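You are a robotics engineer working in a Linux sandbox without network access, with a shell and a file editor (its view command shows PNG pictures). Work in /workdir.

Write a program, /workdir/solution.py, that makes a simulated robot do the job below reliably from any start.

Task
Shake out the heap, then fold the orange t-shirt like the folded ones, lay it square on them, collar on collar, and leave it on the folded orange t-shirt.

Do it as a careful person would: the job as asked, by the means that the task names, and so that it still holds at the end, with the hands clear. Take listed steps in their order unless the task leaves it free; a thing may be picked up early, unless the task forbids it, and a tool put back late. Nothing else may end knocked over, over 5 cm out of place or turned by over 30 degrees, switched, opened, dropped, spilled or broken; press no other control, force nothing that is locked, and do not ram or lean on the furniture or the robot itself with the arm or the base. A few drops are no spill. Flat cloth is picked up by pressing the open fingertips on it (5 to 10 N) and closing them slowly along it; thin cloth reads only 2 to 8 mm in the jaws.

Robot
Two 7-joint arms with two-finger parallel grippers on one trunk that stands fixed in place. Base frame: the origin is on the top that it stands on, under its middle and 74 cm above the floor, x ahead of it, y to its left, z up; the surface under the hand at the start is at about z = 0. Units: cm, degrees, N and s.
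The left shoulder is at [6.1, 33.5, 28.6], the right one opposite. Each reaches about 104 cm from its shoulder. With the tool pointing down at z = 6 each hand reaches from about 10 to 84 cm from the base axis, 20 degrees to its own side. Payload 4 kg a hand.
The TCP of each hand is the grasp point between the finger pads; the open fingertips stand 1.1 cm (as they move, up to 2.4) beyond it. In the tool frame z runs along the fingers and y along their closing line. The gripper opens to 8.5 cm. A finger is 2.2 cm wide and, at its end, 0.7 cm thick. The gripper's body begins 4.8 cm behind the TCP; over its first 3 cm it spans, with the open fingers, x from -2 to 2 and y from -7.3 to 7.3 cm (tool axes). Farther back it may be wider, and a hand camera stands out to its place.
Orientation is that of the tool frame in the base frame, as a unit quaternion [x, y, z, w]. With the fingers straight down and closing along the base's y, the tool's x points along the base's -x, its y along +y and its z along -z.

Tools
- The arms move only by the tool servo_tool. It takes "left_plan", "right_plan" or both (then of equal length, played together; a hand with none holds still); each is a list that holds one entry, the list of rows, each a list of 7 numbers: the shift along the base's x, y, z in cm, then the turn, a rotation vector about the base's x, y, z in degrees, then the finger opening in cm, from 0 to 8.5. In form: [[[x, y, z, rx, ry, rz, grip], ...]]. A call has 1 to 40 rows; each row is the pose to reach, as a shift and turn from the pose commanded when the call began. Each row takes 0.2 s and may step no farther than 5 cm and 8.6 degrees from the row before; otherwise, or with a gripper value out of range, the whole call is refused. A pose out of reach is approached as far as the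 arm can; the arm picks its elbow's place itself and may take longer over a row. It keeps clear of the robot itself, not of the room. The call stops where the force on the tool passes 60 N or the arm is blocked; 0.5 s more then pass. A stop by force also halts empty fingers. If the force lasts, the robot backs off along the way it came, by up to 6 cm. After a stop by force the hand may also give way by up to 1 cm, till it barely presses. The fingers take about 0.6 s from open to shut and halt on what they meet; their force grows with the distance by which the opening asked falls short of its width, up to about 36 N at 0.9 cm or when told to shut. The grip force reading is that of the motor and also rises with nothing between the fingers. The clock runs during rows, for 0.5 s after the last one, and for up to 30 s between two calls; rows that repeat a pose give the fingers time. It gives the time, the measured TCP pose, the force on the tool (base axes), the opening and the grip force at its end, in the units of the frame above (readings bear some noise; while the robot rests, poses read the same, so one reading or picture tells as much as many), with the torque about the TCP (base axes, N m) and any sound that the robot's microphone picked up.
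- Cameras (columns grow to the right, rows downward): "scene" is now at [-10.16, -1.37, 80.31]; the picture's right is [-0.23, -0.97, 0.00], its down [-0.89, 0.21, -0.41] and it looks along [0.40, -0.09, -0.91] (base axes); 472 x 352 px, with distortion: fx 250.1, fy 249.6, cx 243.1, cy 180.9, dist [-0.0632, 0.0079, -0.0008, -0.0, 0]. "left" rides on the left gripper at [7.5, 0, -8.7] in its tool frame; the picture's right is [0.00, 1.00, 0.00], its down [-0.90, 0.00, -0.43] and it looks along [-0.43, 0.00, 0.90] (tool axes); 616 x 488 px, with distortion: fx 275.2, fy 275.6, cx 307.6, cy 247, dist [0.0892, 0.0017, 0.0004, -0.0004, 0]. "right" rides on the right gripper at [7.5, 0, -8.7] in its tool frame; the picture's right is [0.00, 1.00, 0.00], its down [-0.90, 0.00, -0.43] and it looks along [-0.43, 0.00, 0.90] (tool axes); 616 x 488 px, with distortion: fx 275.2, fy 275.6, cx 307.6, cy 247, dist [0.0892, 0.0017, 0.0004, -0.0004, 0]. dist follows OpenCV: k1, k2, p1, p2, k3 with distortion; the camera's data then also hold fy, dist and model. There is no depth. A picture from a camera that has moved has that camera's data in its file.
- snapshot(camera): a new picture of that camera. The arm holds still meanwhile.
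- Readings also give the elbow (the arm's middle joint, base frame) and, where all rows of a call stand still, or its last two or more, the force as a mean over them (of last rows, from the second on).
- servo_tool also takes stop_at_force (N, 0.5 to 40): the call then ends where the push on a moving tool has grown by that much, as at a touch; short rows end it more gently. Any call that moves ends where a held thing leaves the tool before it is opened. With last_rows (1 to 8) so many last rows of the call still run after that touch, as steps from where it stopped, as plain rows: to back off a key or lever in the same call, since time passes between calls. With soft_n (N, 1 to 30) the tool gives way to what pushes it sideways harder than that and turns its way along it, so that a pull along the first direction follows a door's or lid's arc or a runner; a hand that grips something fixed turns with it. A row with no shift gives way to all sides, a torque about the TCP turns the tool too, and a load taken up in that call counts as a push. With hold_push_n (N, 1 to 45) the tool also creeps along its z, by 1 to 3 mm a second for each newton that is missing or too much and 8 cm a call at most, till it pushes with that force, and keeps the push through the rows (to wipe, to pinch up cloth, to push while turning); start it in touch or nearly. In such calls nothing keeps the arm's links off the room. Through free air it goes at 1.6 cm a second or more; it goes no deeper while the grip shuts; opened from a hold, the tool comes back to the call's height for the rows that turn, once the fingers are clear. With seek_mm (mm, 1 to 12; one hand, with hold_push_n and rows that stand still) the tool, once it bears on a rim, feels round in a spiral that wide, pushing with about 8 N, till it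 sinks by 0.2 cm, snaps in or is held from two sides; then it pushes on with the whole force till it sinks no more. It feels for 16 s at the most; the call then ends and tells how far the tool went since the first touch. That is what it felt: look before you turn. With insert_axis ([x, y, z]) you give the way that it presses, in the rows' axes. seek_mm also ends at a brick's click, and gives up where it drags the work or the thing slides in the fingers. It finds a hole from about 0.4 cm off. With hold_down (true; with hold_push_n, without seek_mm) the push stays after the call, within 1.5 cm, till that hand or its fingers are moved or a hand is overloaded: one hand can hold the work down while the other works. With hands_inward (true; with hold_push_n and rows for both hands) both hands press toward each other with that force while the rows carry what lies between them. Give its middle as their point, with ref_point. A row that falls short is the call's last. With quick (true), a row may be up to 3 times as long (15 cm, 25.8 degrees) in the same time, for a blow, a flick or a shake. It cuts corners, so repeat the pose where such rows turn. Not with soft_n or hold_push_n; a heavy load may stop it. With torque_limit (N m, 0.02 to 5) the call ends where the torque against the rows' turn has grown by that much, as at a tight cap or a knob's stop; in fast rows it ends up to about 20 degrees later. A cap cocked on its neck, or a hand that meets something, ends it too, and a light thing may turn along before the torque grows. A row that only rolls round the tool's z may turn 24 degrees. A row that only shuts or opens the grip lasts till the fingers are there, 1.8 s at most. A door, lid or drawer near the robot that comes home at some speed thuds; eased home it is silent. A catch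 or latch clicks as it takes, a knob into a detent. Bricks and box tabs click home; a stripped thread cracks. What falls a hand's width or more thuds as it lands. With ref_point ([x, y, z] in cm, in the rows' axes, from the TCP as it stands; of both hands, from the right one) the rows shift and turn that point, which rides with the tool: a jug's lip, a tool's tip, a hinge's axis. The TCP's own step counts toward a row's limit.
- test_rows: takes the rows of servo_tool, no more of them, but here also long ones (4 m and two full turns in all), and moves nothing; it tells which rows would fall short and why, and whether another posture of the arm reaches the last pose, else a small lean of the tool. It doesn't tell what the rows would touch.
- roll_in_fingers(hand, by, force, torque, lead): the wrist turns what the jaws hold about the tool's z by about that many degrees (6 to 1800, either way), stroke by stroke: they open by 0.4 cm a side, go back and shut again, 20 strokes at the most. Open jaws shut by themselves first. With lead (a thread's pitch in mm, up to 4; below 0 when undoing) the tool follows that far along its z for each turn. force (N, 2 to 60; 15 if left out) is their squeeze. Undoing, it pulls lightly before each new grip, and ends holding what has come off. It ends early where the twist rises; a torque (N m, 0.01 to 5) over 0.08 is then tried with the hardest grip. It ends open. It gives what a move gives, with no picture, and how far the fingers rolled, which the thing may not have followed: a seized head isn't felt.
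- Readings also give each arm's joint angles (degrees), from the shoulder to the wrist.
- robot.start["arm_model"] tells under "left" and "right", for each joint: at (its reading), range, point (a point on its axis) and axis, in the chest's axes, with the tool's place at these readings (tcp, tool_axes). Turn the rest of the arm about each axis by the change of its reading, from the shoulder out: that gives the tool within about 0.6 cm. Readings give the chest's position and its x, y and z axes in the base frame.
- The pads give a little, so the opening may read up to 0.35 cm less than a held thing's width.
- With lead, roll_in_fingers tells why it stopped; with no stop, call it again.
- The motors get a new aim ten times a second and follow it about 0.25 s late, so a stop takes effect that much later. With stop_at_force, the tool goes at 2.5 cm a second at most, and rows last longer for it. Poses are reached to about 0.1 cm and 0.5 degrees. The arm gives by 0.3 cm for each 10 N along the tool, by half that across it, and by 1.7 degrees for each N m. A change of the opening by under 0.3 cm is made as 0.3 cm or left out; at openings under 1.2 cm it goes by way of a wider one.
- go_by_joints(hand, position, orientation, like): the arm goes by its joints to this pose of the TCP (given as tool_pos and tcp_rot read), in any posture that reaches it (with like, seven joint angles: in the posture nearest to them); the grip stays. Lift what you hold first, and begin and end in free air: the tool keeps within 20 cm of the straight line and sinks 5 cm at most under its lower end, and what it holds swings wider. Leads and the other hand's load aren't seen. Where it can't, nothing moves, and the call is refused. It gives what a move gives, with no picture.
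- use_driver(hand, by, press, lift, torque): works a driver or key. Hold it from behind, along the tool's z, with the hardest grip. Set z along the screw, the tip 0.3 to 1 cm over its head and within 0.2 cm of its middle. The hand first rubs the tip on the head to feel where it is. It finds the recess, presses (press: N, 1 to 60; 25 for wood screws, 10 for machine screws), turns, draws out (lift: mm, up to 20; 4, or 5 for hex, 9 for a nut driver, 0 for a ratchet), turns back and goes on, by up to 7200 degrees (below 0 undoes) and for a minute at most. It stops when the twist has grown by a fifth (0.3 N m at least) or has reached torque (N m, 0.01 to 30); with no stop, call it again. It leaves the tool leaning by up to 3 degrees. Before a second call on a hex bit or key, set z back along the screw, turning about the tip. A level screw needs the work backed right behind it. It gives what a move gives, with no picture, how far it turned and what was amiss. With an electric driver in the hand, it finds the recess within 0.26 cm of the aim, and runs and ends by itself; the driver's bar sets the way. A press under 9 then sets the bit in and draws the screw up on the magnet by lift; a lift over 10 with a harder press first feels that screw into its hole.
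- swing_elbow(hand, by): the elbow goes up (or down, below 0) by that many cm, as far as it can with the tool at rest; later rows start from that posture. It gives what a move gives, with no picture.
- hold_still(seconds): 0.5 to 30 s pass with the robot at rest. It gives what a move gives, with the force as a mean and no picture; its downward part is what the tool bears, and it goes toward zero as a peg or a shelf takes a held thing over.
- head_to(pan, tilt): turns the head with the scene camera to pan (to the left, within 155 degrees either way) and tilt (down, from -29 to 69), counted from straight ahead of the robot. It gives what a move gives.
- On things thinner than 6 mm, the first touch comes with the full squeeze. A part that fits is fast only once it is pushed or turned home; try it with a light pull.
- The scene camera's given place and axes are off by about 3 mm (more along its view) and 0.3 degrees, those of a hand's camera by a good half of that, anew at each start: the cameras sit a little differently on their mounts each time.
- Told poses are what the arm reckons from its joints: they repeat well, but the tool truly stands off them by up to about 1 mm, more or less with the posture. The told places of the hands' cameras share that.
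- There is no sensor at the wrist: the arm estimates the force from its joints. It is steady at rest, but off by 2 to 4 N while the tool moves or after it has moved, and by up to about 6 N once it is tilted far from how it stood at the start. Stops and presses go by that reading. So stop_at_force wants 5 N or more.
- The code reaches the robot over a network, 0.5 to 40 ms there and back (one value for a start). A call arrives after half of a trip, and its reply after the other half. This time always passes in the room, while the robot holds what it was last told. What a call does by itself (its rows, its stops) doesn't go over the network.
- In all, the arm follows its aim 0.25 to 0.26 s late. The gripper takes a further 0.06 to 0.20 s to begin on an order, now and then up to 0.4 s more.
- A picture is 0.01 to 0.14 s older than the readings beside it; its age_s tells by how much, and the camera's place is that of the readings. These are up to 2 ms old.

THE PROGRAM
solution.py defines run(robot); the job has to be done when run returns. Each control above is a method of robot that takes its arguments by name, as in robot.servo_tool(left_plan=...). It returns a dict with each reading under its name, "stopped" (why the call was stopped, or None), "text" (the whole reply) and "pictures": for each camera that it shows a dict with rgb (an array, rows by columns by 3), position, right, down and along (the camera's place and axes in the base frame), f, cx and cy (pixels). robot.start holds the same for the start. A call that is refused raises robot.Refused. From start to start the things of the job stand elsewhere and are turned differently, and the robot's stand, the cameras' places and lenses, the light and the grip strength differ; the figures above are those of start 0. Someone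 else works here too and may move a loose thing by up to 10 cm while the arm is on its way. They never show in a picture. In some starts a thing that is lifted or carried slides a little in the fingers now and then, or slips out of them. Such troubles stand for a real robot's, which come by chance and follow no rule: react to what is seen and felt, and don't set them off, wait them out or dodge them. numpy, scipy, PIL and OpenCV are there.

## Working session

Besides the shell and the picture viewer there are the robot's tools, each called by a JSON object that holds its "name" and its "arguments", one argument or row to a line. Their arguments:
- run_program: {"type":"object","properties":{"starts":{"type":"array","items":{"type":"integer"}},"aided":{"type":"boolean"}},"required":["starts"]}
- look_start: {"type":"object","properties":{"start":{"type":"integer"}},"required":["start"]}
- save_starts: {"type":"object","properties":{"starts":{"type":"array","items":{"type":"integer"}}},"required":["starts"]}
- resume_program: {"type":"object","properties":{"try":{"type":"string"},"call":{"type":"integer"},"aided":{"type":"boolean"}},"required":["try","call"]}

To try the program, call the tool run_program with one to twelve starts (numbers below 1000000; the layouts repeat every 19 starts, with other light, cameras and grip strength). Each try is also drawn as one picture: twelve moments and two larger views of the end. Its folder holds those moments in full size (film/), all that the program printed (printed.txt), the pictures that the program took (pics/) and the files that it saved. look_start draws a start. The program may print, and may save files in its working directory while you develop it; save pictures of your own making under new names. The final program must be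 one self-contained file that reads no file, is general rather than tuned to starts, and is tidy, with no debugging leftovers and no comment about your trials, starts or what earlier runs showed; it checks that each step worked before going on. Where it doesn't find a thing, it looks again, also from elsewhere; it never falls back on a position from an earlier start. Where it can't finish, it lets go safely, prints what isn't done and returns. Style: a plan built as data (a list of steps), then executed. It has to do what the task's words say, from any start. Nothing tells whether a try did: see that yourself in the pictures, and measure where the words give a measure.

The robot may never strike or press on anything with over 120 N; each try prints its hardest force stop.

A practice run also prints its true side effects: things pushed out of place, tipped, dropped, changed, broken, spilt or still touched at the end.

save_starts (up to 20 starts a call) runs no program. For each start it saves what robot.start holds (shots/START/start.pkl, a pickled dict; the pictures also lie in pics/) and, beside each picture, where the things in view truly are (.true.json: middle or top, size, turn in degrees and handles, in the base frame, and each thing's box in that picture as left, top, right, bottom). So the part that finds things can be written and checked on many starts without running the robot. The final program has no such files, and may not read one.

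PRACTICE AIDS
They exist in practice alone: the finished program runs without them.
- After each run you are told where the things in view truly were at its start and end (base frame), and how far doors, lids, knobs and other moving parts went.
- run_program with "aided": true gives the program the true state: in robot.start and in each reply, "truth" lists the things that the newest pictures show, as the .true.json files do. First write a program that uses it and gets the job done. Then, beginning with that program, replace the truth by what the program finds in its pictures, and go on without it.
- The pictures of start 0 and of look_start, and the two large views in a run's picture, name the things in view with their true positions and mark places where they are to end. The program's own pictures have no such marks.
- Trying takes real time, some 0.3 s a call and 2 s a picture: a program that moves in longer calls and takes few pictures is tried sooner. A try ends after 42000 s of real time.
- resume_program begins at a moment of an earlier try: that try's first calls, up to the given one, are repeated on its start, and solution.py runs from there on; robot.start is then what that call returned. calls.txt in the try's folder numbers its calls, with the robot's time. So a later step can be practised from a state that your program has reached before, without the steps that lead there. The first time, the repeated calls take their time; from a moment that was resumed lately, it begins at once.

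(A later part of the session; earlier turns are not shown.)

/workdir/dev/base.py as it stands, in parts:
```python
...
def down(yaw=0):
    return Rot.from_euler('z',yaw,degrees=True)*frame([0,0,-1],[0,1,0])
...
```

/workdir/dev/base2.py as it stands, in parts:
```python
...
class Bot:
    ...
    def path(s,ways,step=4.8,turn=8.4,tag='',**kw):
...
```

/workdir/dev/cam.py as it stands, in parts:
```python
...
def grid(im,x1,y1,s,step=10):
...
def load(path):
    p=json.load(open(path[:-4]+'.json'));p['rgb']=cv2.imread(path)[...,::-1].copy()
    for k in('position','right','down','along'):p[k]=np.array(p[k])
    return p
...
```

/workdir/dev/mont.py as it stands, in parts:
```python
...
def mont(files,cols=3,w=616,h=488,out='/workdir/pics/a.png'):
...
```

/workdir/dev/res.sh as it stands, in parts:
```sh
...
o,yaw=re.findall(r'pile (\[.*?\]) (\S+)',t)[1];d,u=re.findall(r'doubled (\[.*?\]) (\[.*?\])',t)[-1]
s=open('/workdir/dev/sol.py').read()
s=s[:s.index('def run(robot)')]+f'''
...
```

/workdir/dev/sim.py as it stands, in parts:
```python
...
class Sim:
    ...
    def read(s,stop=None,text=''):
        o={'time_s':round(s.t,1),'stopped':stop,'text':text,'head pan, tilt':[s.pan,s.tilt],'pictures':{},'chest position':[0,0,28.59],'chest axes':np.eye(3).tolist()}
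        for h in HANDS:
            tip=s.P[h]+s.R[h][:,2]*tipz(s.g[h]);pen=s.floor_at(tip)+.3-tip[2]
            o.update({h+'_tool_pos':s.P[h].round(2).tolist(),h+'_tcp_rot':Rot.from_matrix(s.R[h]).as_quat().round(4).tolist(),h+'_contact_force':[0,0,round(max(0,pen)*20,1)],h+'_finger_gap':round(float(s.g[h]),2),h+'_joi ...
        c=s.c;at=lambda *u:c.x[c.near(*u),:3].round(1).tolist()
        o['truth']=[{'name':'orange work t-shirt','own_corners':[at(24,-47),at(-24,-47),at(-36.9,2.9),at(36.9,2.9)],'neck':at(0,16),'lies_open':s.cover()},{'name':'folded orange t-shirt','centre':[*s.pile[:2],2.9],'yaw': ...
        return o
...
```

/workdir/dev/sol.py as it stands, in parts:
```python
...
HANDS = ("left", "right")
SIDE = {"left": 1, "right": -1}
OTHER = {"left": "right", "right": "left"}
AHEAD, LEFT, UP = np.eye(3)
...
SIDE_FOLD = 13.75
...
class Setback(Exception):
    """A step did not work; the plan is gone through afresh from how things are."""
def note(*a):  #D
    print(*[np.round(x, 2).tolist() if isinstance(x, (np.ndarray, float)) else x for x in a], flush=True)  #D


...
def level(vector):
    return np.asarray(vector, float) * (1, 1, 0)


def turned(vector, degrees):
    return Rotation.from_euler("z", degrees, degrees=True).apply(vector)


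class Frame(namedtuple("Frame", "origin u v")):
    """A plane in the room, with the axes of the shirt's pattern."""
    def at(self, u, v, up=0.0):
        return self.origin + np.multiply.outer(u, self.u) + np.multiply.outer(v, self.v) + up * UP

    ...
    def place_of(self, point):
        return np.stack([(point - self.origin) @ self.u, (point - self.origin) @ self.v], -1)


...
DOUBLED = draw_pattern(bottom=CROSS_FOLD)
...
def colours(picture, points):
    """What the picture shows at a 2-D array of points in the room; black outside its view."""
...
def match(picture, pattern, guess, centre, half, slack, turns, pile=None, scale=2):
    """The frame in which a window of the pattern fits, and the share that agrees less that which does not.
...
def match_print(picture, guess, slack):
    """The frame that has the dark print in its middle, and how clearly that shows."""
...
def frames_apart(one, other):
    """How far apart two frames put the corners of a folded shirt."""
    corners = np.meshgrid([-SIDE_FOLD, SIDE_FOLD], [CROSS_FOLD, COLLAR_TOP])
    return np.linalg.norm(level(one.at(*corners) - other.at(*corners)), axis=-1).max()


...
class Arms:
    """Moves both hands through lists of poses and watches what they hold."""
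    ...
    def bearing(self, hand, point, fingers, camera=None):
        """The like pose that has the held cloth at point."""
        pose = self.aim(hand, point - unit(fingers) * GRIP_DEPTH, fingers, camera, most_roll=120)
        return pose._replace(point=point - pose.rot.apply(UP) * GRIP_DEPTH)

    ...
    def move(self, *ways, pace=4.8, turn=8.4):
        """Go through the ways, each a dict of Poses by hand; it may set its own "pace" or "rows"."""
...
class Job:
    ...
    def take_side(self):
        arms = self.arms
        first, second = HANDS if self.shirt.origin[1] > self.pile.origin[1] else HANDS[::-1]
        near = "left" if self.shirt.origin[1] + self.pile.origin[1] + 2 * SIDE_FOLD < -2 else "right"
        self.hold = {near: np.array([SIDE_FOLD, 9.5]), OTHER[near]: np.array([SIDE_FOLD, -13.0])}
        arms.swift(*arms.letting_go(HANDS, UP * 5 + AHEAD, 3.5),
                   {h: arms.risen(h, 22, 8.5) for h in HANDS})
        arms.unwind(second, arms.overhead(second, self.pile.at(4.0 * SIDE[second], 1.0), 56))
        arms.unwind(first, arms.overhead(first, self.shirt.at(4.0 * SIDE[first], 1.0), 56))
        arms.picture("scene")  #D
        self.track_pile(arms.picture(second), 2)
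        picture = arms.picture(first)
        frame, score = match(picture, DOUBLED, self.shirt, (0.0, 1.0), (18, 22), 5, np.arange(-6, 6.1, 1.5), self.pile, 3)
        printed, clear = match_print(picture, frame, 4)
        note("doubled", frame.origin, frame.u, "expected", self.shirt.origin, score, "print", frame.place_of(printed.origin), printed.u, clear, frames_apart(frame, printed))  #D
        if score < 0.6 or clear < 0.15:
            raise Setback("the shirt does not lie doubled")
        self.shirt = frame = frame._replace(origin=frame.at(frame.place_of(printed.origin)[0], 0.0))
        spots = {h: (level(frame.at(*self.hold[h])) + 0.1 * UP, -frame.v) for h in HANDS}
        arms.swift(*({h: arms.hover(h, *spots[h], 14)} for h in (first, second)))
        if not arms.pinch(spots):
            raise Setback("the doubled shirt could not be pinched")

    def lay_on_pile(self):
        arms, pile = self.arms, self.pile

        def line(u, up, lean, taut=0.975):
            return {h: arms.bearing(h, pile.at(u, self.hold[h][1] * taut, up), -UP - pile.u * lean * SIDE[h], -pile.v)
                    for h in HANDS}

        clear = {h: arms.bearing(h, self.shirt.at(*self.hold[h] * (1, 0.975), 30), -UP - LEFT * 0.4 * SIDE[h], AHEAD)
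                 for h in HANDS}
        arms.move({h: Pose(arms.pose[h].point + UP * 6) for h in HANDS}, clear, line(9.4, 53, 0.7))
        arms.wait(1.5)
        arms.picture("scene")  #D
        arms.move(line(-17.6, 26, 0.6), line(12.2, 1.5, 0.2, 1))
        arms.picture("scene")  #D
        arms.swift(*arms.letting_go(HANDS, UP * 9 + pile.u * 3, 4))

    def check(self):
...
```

View /workdir/pics/a.png

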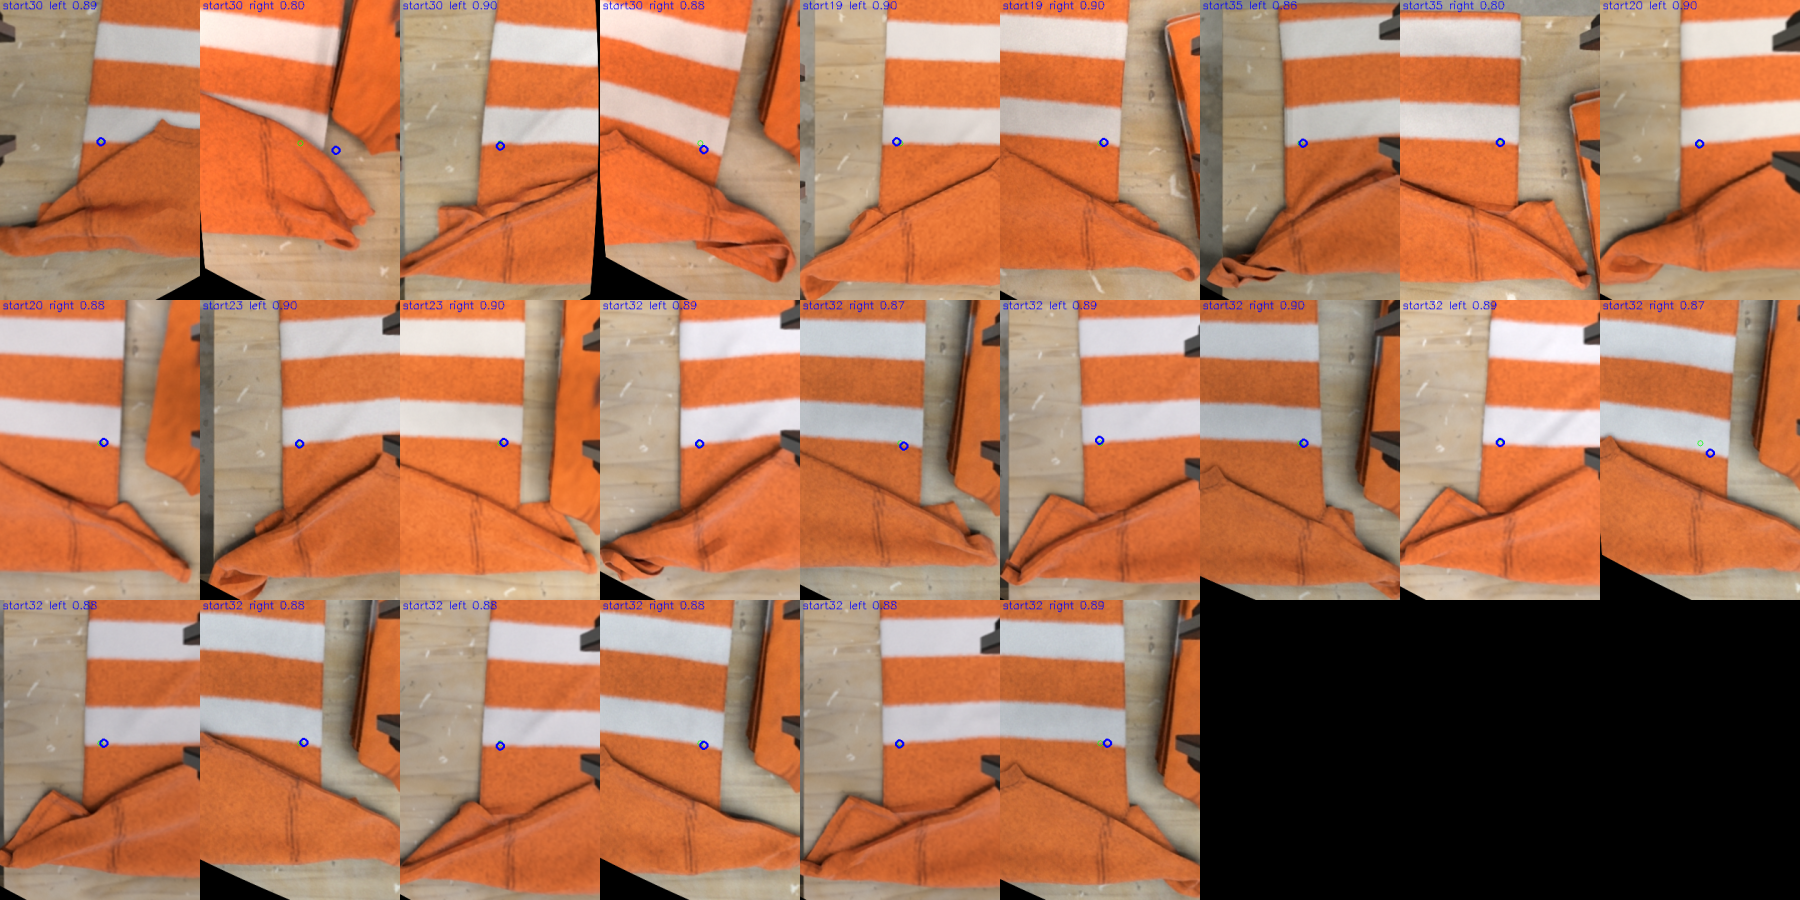

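View /workdir/pics/b.png

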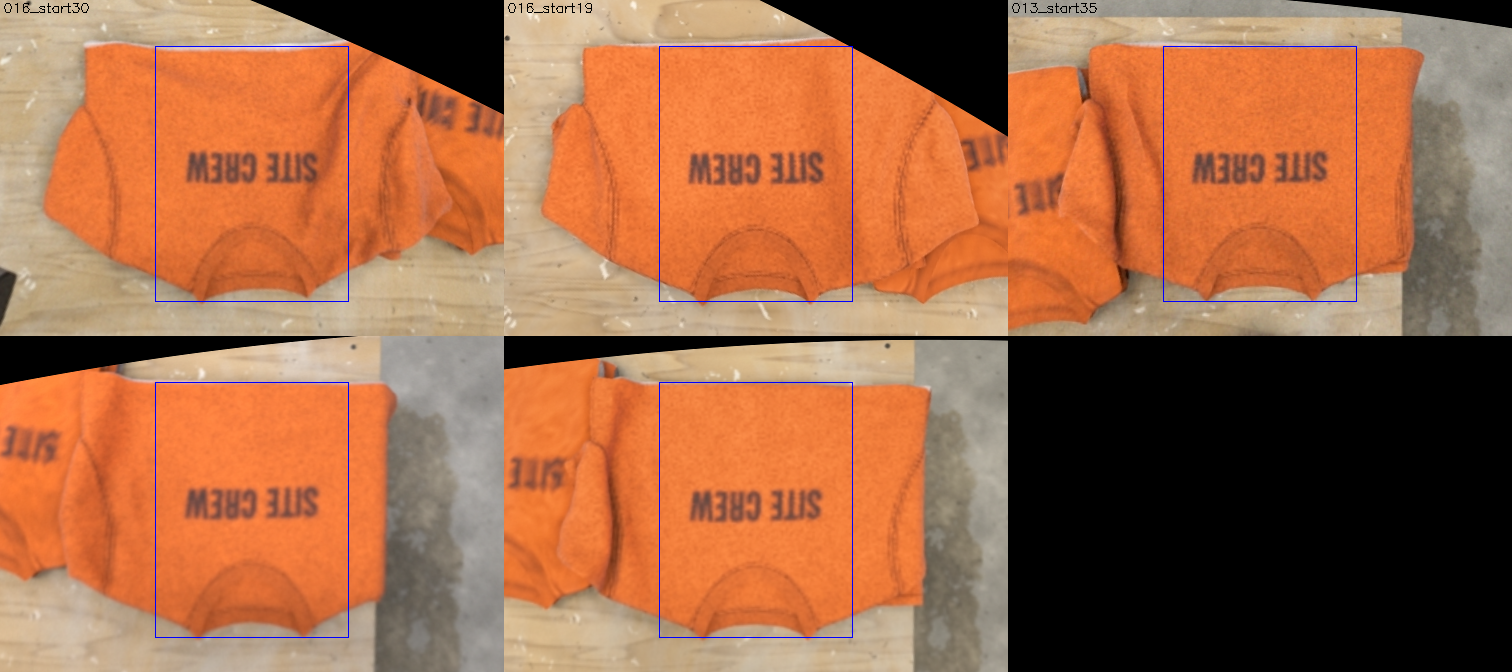

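```bash
cd /workdir; cat dev/cam.py | head -30; cat > dev/hang.py <<'P'
import sys,glob,re;sys.path.insert(0,'/workdir/dev')
import cam,sol,mont,numpy as np,cv2
from sol import *
def proj(p,X):
    r=X-p['position'];x,y=r@p['right']/(r@p['along']),r@p['down']/(r@p['along']);q=x*x+y*y;g=1+q*(p['dist'][0]+q*p['dist'][1]);return np.stack([x*g*p['f']+p['cx'],y*g*p['fy']+p['cy']],-1)
ims=[]
for run,u0 in [(a.split(':')[0],float(a.split(':')[1])) for a in sys.argv[1:]]:
    L=open(f'/workdir/runs/{run}/printed.txt').read().split('\n');fs=[f for f in sorted(glob.glob(f'/workdir/runs/{run}/pics/*.png')) if '/000_' not in f];k=-1;n=0;on=0
    for l in L:
        m=re.match(r'pile (\[.*?\]) (\S+)',l)
        if m and n<2:n+=1;u=turned(LEFT,float(m[2]));pile=Frame(np.array(eval(m[1])),u,turned(u,90))
        if l.startswith('== fold it'):on=2
        if ' snap ' in l:
            k+=1
            if on:
                p=cam.load(fs[k]);im=cv2.resize(p['rgb'][...,::-1],None,fx=2,fy=2,interpolation=cv2.INTER_CUBIC)
                if on==2:
                    o=[(u0,-17.3),(-24,-17.3),(-25,-9.3),(-30,-10),(-36.9,2.9),(-21.7,12.5),(-9.6,17.4),(9.6,17.4),(u0,14)]
                    X=np.array([pile.at(9.4,v,53-(u0-u)+1) for u,v in o]);cv2.polylines(im,[(proj(p,X)*2).astype(np.int32)],True,(255,0,0),1)
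                on-=1;ims.append(im)
mont.mont(ims,2,944,704)
P
python3 dev/hang.py 016_start30:16.5 016_start19:16.1
```

```text
import numpy as np,cv2,json
def project(p,P):
    P=np.asarray(P,float);d=P-np.asarray(p['position'])
    z=d@np.asarray(p['along']);x=d@np.asarray(p['right'])/z;y=d@np.asarray(p['down'])/z
    k1,k2,p1,p2,k3=p['dist'];r=x*x+y*y;g=1+k1*r+k2*r*r+k3*r**3
    u=x*g+2*p1*x*y+p2*(r+2*x*x);v=y*g+p1*(r+2*y*y)+2*p2*x*y
    uv=np.stack([u*p['f']+p['cx'],v*p['fy']+p['cy']],-1)
    uv[(z<1)|(r>3)]=-1e4
    return uv
def top(p,x0=-30,x1=80,y0=-90,y1=120,s=4,z=0):
    X,Y=np.meshgrid(np.arange(x1,x0,-1/s),np.arange(y1,y0,-1/s),indexing='ij')
    uv=project(p,np.stack([X,Y,X*0+z],-1)).astype(np.float32)
    return cv2.remap(p['rgb'],uv[...,0],uv[...,1],cv2.INTER_CUBIC)
def grid(im,x1,y1,s,step=10):
    im=im.copy()
    H,W=im.shape[:2]
    for x in range(-200,200,step):
        r=int((x1-x)*s)
        if 0<=r<H:
            im[r,::4]=(0,0,255);cv2.putText(im,str(x),(0,r),0,.35,(0,255,255),1)
    for y in range(-200,200,step):
        c=int((y1-y)*s)
        if 0<=c<W:
            im[::4,c]=(0,0,255);cv2.putText(im,str(y),(c,10),0,.35,(0,255,255),1)
    return im
def load(path):
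    p=json.load(open(path[:-4]+'.json'));p['rgb']=cv2.imread(path)[...,::-1].copy()
    for k in('position','right','down','along'):p[k]=np.array(p[k])
    return p
def save(n,im):cv2.imwrite(n,im[...,::-1])
```

View /workdir/pics/a.png

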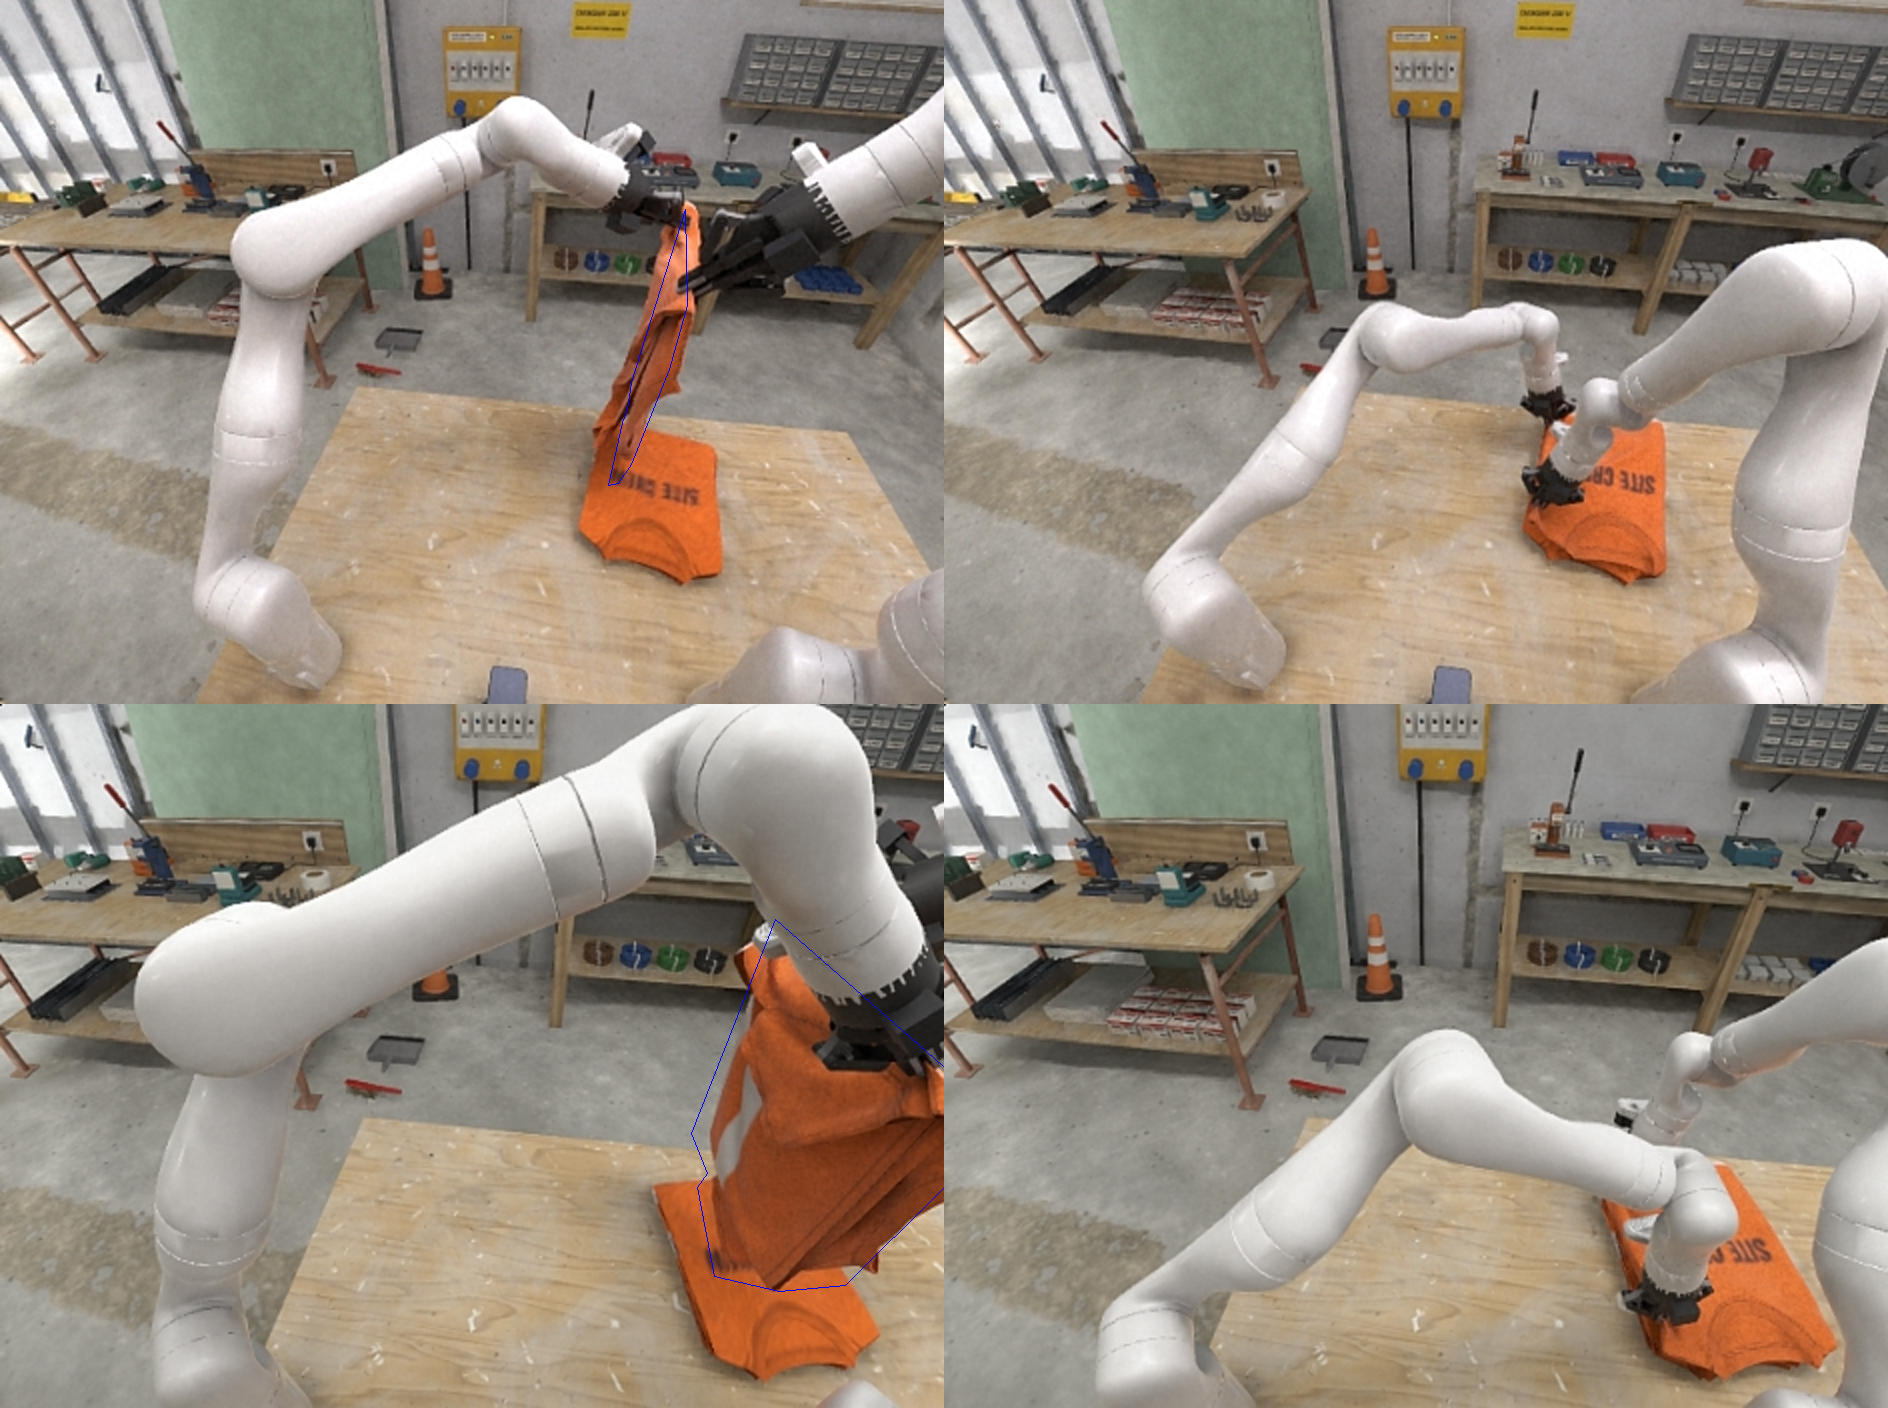

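```bash
cd /workdir; cat dev/k1.py; cat > /tmp/ln.py <<'P'
import sys,re,pickle;sys.path.insert(0,'/workdir/dev')
from sim import *
import sol
for run in ['016_start30','012_start23','013_start20','013_start35','016_start19']:
    t=open(f'/workdir/runs/{run}/printed.txt').read();m=re.findall(r'\npile (\[.*?\]) (\S+)',t)[1];u=sol.turned(sol.LEFT,float(m[1]));pile=sol.Frame(np.array(eval(m[0])),u,sol.turned(u,90))
    k=int(run.split('start')[1])%19;d=pickle.load(open(f'/workdir/shots/{k}/start.pkl','rb'))
    class R:start=d
    A=sol.Arms(R);x=re.findall(r'   [lr] \[([-\d.]+),',t[t.rindex('== fold it'):])[:2];near='left' if float(x[0])<float(x[1]) else 'right'
    out=[]
    for uu,up,lean in((9.4,53,.7),(-4,40,.65),(-17.6,26,.6)):
        for h,v in((sol.OTHER[near],-13),(near,9.5)):
            f=A.bearing(h,pile.at(uu,v*.975,up),-sol.UP-pile.u*lean*sol.SIDE[h],-pile.v).rot;z=f.apply(sol.UP);xx=f.apply(sol.AHEAD);out.append(f'({-z@pile.u:+.2f},{-z@pile.v:+.2f},xz{xx[2]:+.2f})')
        out.append('|')
    print(run,near,*out)
P
python3 /tmp/ln.py
```

```text
"""kinematics only: python3 dev/k1.py STARTS [steps]: clearance between the arms and joint extremes in each step"""
import sys;sys.path.insert(0,'/workdir/dev')
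from sim import *
import sol
sol.Arms.log=lambda *a:None;sol.note=lambda *a:None
class K(Sim):
    def picture(s,c):return dict(s.d0['pictures'][c])
    def cover(s):return 0
    def test_rows(s,**k):return {'text':''}
    def play(s,traj,grips,dur):
        for i in range(1,len(dur)+1):
            for h in traj:
                s.q[h]=np.array(traj[h][i]);s.P[h],s.R[h]=s.arm[h].fk(s.q[h])[:2]
                if grips:s.g[h]=max(.4,grips[h][i-1])
            A={h:s.links(h)+s.caps(h)[4:] for h in HANDS};pts=lambda k:(np.vstack([np.linspace(a,b,9) for a,b,r in k]),np.repeat([r for a,b,r in k],9))
            (a,ra),(b,rb)=pts(A['left']),pts(A['right']);d=(np.linalg.norm(a[:,None]-b[None],axis=2)-ra[:,None]-rb[None]).min()
            s.rec.append((d,dur[i-1] if grips else 0,*abs(s.q['left']),*abs(s.q['right']),-s.q['left'][3],-s.q['right'][3]));s.tilt_=max(getattr(s,'tilt_',0),*[np.degrees(np.arcsin(abs(s.R[h][0,2]))) for h in HANDS])
        s.t+=sum(dur)+.5
    def wait(s,t):s.t+=t
LIM=np.array([175,126,175,145,175,117,175]*2)
def go(k,only=None):
    rs=np.random.RandomState(k);var=k>=19
    s=K(k%19,heap=False);s.pile=s.pile+var*np.r_[rs.uniform(-2,2,2),0];s.rec=[];j=sol.Job(s);a=j.arms
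    sol.match=lambda p,pat,guess,*x,**kw:(guess,1.)
    j.pile=sol.Frame(s.pile+[0,0,3.7]-s.pax*-.85,s.pay,-s.pax)
    j.track_pile=lambda *x:None;sol.match_print=lambda p,g,*x:(g,1.);sol.overhang=lambda *x:0;sol.ridge_sag=lambda *x:0
    j.find_shirt=lambda:s.heap0*[1,1,0]
    sol.loose_cloth=lambda p,pile,c,*x:(np.ones(1),c);sol.heap_shape=lambda *x:(s.heap0*[1,1,0],0)
    sol.outer_corner=lambda m,p,sc,merit,inset:s.heap0*[1,1,0]+[-10.5,9.6,0] if inset>=2 else p+[rs.uniform(-5,3),rs.uniform(-3,3),0]
    tip=np.r_[rs.uniform(-8,8,2),16]
    sol.hanging_tip=lambda p,top,pile:top*[1,1,0]+tip;sol.sharpened_tip=lambda p,t:t
    holds=[{'left':np.array([35,4.]),'right':np.array([-21,-45.5])},{'left':np.array([33,6.]),'right':np.array([-34,5.])}]
    if var and k%2:holds[0]={'left':np.array([21,-45.5]),'right':np.array([-35,4.])}
    sol.read_hold=lambda *x:(holds.pop(0),1)
    def lay():j.lay_open();j.shirt=j.shirt._replace(origin=j.shirt.origin+[-7+var*rs.uniform(-3,4),0,0])
    def widen():a.move(j.pair(*sol.SHOW,64.5,1.2))
    out=f'{k:2d}';hand='left' if var and k%2 else 'right'
    for n,f in(('ready',j.make_ready),('edge',j.take_edge),('low',lambda:j.take_lowest('left')),('regr',lambda:(j.regrip(hand),widen())),('shake',j.shake),('open',lay),('mid',j.take_middle),('dbl',j.lay_doubled),('side',j.take_side),('pile',j.lay_on_pile),('check',j.check)):
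        s.rec=[];s.notes=[];s.tilt_=0
        try:f()
        except sol.Setback as e:out+=' FAIL'
        r=np.array(s.rec);m=r.max(0);mar=LIM-m[2:16];bad=[f"{'lr'[i//7]}{i%7+1}={m[2+i]:.0f}" for i in range(14) if mar[i]<(9 if i%7 in(1,3,5) else 12)]
        if -max(m[16:])<25:bad.append(f'elbow{-max(m[16:]):.0f}')
        if r[:,0].min()<6:bad.append(f'c{r[:,0].min():.1f}')
        if m[1]>.45:bad.append(f't{m[1]:.1f}')
        if n=='pile':bad.append(f"xtilt{s.tilt_:.0f} near {min(j.hold,key=lambda h:-j.hold[h][1])} sum {j.shirt.origin[1]+j.pile.origin[1]+27.5:.0f}")
        if s.notes:bad.append('SHORT '+s.notes[0][:50])
        if bad and(not only or n in only):out+=f' |{n} '+' '.join(bad)
    print(out,flush=True)
if __name__=='__main__':
    sol.NEAR=float(os.environ.get('NEAR',-2))
    for k in eval(sys.argv[1]):go(k,sys.argv[2:])
016_start30 right (+0.76,+0.49,xz+0.75) (-0.64,+0.08,xz+0.10) | (+0.76,+0.44,xz+0.67) (-0.54,-0.00,xz-0.00) | (+0.77,+0.50,xz+0.79) (-0.51,-0.00,xz-0.00) |
012_start23 right (+0.66,+0.27,xz+0.36) (-0.63,+0.03,xz+0.04) | (+0.54,+0.00,xz+0.00) (-0.54,-0.00,xz-0.00) | (+0.51,+0.00,xz+0.00) (-0.51,-0.00,xz-0.00) |
013_start20 right (+0.62,+0.44,xz+0.57) (-0.73,+0.07,xz+0.11) | (+0.57,+0.10,xz+0.12) (-0.54,-0.00,xz-0.00) | (+0.51,+0.00,xz+0.00) (-0.51,-0.00,xz-0.00) |
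013_start35 left (-0.66,+0.10,xz+0.14) (+0.57,+0.00,xz+0.00) | (-0.54,-0.00,xz-0.00) (+0.54,+0.00,xz+0.00) | (-0.51,-0.00,xz-0.00) (+0.51,+0.00,xz+0.00) |
016_start19 left (-0.61,+0.47,xz+0.60) (+0.74,+0.03,xz+0.04) | (-0.48,+0.33,xz+0.38) (+0.78,+0.03,xz+0.05) | (-0.41,+0.18,xz+0.20) (+0.93,+0.06,xz+0.16) |
```

```bash
cd /workdir; python3 - <<'P'
s=open('dev/sol.py').read()
s=s.replace('''near = "left" if self.shirt.origin[1] + self.pile.origin[1] + 2 * SIDE_FOLD < -2 else "right"''','''near = "left" if self.pile.origin[1] < 3 else "right"''')
old=s[s.index("        frame, score = match(picture, DOUBLED"):s.index("        spots = {h: (level(frame.at(*self.hold[h]))")]
new='''        printed, clear = match_print(picture, self.shirt._replace(origin=level(self.shirt.origin) + UP), 6)
        frame, score = match(picture, DOUBLED, self.shirt._replace(origin=level(printed.origin) + 0.6 * UP),
                             (0.0, 1.0), (18, 22), (0, 3), np.arange(-7, 7.1, 0.7), self.pile, 4)
        note("doubled", frame.origin, frame.u, "expected", self.shirt.origin, score, "print", frame.place_of(printed.origin), printed.u, clear, frames_apart(frame, printed))  #D
        if score < 0.8 or clear < 0.15 or frames_apart(frame, printed) > 2.5:
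            raise Setback("the shirt does not lie doubled")
        self.shirt = frame
'''
s=s.replace(old,new)
old=s[s.index("    def lay_on_pile(self):"):s.index("        clear = {h: arms.bearing(h, self.shirt.at(")]
new='''    def lay_on_pile(self):
        """Lower the hanging shirt across the pile and back, so that both its sides end up underneath."""
        arms, pile = self.arms, self.pile

        def bearing(hand, point, leans):
            """Fingers that lean across the held line twist it least; what the lean takes up is let down."""
            poses = [arms.bearing(hand, point, -UP - pile.u * lean * SIDE[hand], -pile.v) for lean in leans]
            twists = np.abs([pose.rot.apply(AHEAD)[2] for pose in poses])
            best = np.argmin(twists + 0.1 * np.array(leans))
            taken_up = 1.2 * twists[best] - 0.5 * poses[best].rot.apply(UP) @ pile.u
            return poses[best]._replace(point=poses[best].point - UP * taken_up)

        def line(u, up, leans=(0.65, 0.8, 1, 1.25, 1.5, 1.8), taut=0.975):
            return {h: bearing(h, pile.at(u, self.hold[h][1] * taut, up), leans) for h in HANDS}

'''
s=s.replace(old,new)
s=s.replace("clear, line(9.4, 53, 0.7))","clear, line(9.4, 53))").replace("arms.move(line(-17.6, 26, 0.6), line(12.2, 1.5, 0.2, 1))","arms.move(line(-17.6, 26), line(12.2, 1.5, [0.2], 1))")
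open('dev/sol.py','w').write(s)
s=open('dev/k1.py').read()
s=s.replace("s.tilt_=max(getattr(s,'tilt_',0),*[np.degrees(np.arcsin(abs(s.R[h][0,2]))) for h in HANDS])","s.tl.append([round(float(s.P['left'][2])),*[round(float(s.R[h][2,0]),2) for h in HANDS]])")
s=s.replace("s.rec=[];s.notes=[];s.tilt_=0","s.rec=[];s.notes=[];s.tl=[]")
s=s.replace("""f"xtilt{s.tilt_:.0f} near""","""f"c{r[:,0].min():.1f} xz {[t[1:] for t in (s.tl[np.argmax([t[0] for t in s.tl]):][:-5])[::4]]} near""")
open('dev/k1.py','w').write(s)
P
python3 dev/k1.py "range(19)" side pile dbl
```

```text
 0 |dbl r4=142 |pile c7.3 xz [[0.01, 0.58], [0.04, 0.44], [0.07, 0.27], [0.05, 0.16], [0.02, 0.05]] near left sum -25
 1 |pile c7.6 xz [[0.57, -0.0], [0.3, -0.0], [0.0, -0.0], [0.0, -0.0], [0.0, -0.0]] near right sum 21
 2 |side c5.7 |pile c6.5 xz [[0.42, 0.0], [0.21, 0.0], [0.0, 0.0], [0.0, 0.0], [-0.0, 0.0]] near left sum -6
 3 |pile c8.8 xz [[0.0, 0.27], [0.0, 0.14], [0.0, 0.0], [0.0, 0.0], [0.0, 0.0]] near left sum -3
 4 |pile c9.1 xz [[0.36, 0.01], [0.18, 0.0], [0.0, 0.0], [0.0, 0.0], [0.0, 0.0]] near right sum 10
 5 |dbl r4=142 |pile c7.9 xz [[0.01, 0.53], [0.02, 0.37], [0.03, 0.19], [0.02, 0.11], [0.0, 0.02]] near left sum -25
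 6 |side l4=137 |pile c9.1 xz [[0.0, 0.33], [0.0, 0.22], [-0.0, 0.1], [-0.0, 0.06], [0.0, 0.01]] near left sum 6
 7 |side r4=137 c5.1 |pile c7.5 xz [[0.0, 0.0], [0.0, 0.0], [0.0, 0.0], [0.0, 0.0], [0.0, 0.0]] near right sum 1
 8 |pile c9.1 xz [[0.0, 0.42], [0.01, 0.29], [0.01, 0.15], [0.01, 0.08], [0.0, 0.02]] near left sum -2
 9 |pile c9.1 xz [[0.46, 0.0], [0.24, 0.0], [0.0, -0.0], [0.0, 0.0], [0.0, 0.0]] near right sum 12
10 |side r4=137 c4.6 |pile c7.6 xz [[0.0, 0.01], [0.0, 0.0], [0.0, 0.0], [0.0, 0.0], [0.0, 0.0]] near right sum -1
11 |pile c9.1 xz [[0.0, 0.1], [0.0, 0.05], [0.0, 0.0], [0.0, 0.0], [0.0, 0.0]] near left sum 0
12 |pile c9.1 xz [[0.0, 0.42], [0.01, 0.29], [0.01, 0.16], [0.01, 0.09], [0.0, 0.02]] near left sum -13
13 |side c4.4 |pile c5.1 c5.1 xz [[0.09, 0.0], [0.05, 0.0], [0.0, 0.0], [-0.0, 0.0], [-0.0, 0.0]] near left sum -14
14 |pile c9.1 xz [[0.01, 0.5], [0.01, 0.38], [0.0, 0.26], [0.0, 0.14], [-0.0, 0.03]] near left sum -16
15 |pile c9.1 xz [[0.0, 0.28], [0.0, 0.17], [0.0, 0.05], [0.0, 0.03], [0.0, 0.01]] near left sum -1
16 |side c5.6 |pile c5.7 c5.7 xz [[-0.0, 0.01], [-0.0, 0.01], [-0.0, 0.0], [-0.05, 0.0], [-0.1, 0.0]] near left sum -6
17 |pile c9.1 xz [[0.02, 0.37], [0.01, 0.24], [-0.0, 0.1], [-0.0, 0.06], [0.0, 0.01]] near left sum -15
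18 |pile c9.1 xz [[-0.0, 0.23], [0.0, 0.12], [0.01, 0.0], [0.0, 0.0], [0.0, 0.0]] near left sum 0
```

```bash
cd /workdir; cat > dev/cor.py <<'P'
"""top views at the regrip and first pinch: cor.py RUN ..."""
import sys,glob,re;sys.path.insert(0,'/workdir/dev')
import cam,sol,mont,numpy as np,cv2
ims=[];S=6
for run in sys.argv[1:]:
    L=open(f'/workdir/runs/{run}/printed.txt').read().split('\n');fs=[f for f in sorted(glob.glob(f'/workdir/runs/{run}/pics/*.png')) if '/000_' not in f];k=-1;n=0
    for i,l in enumerate(L):
        if ' snap ' in l:k+=1
        m=re.match(r'corner (\[.*?\]) expected (\[.*?\])',l) or re.match(r'edge (?:\[.*?\]) (\[.*?\])()',l)
        if m and not any(x.startswith('edge') for x in L[i+1:i+8]) and n<6:
            n+=1;o=np.array(eval(m[1]));p=cam.load(fs[k]);fr=sol.Frame(o,-sol.LEFT,-sol.AHEAD)
            im=sol.colours(p,fr.grid(np.arange(-25,25,1/S),np.arange(-25,25,1/S))).astype(np.uint8)[...,::-1].copy()
            cv2.circle(im,(25*S,25*S),4,(0,255,0),2)
            if m[2]:a,b=fr.place_of(np.array(eval(m[2])));cv2.circle(im,(int((25+a)*S),int((25+b)*S)),4,(255,0,0),2)
            h=next((x for x in L[i:] if x.startswith('hold')),'');h=' '.join(re.findall(r'-?\d+(?=\.)',h)[:4])
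            cv2.putText(im,f'{run} {l[:4]} -> {h}',(3,12),0,.42,(255,0,0),1);ims.append(im)
mont.mont(ims,min(6,len(ims)),50*S,50*S)
P
python3 dev/cor.py 016_start30 016_start19 013_start35 013_start20 012_start23 012_start32
```

```text
(no output)
```

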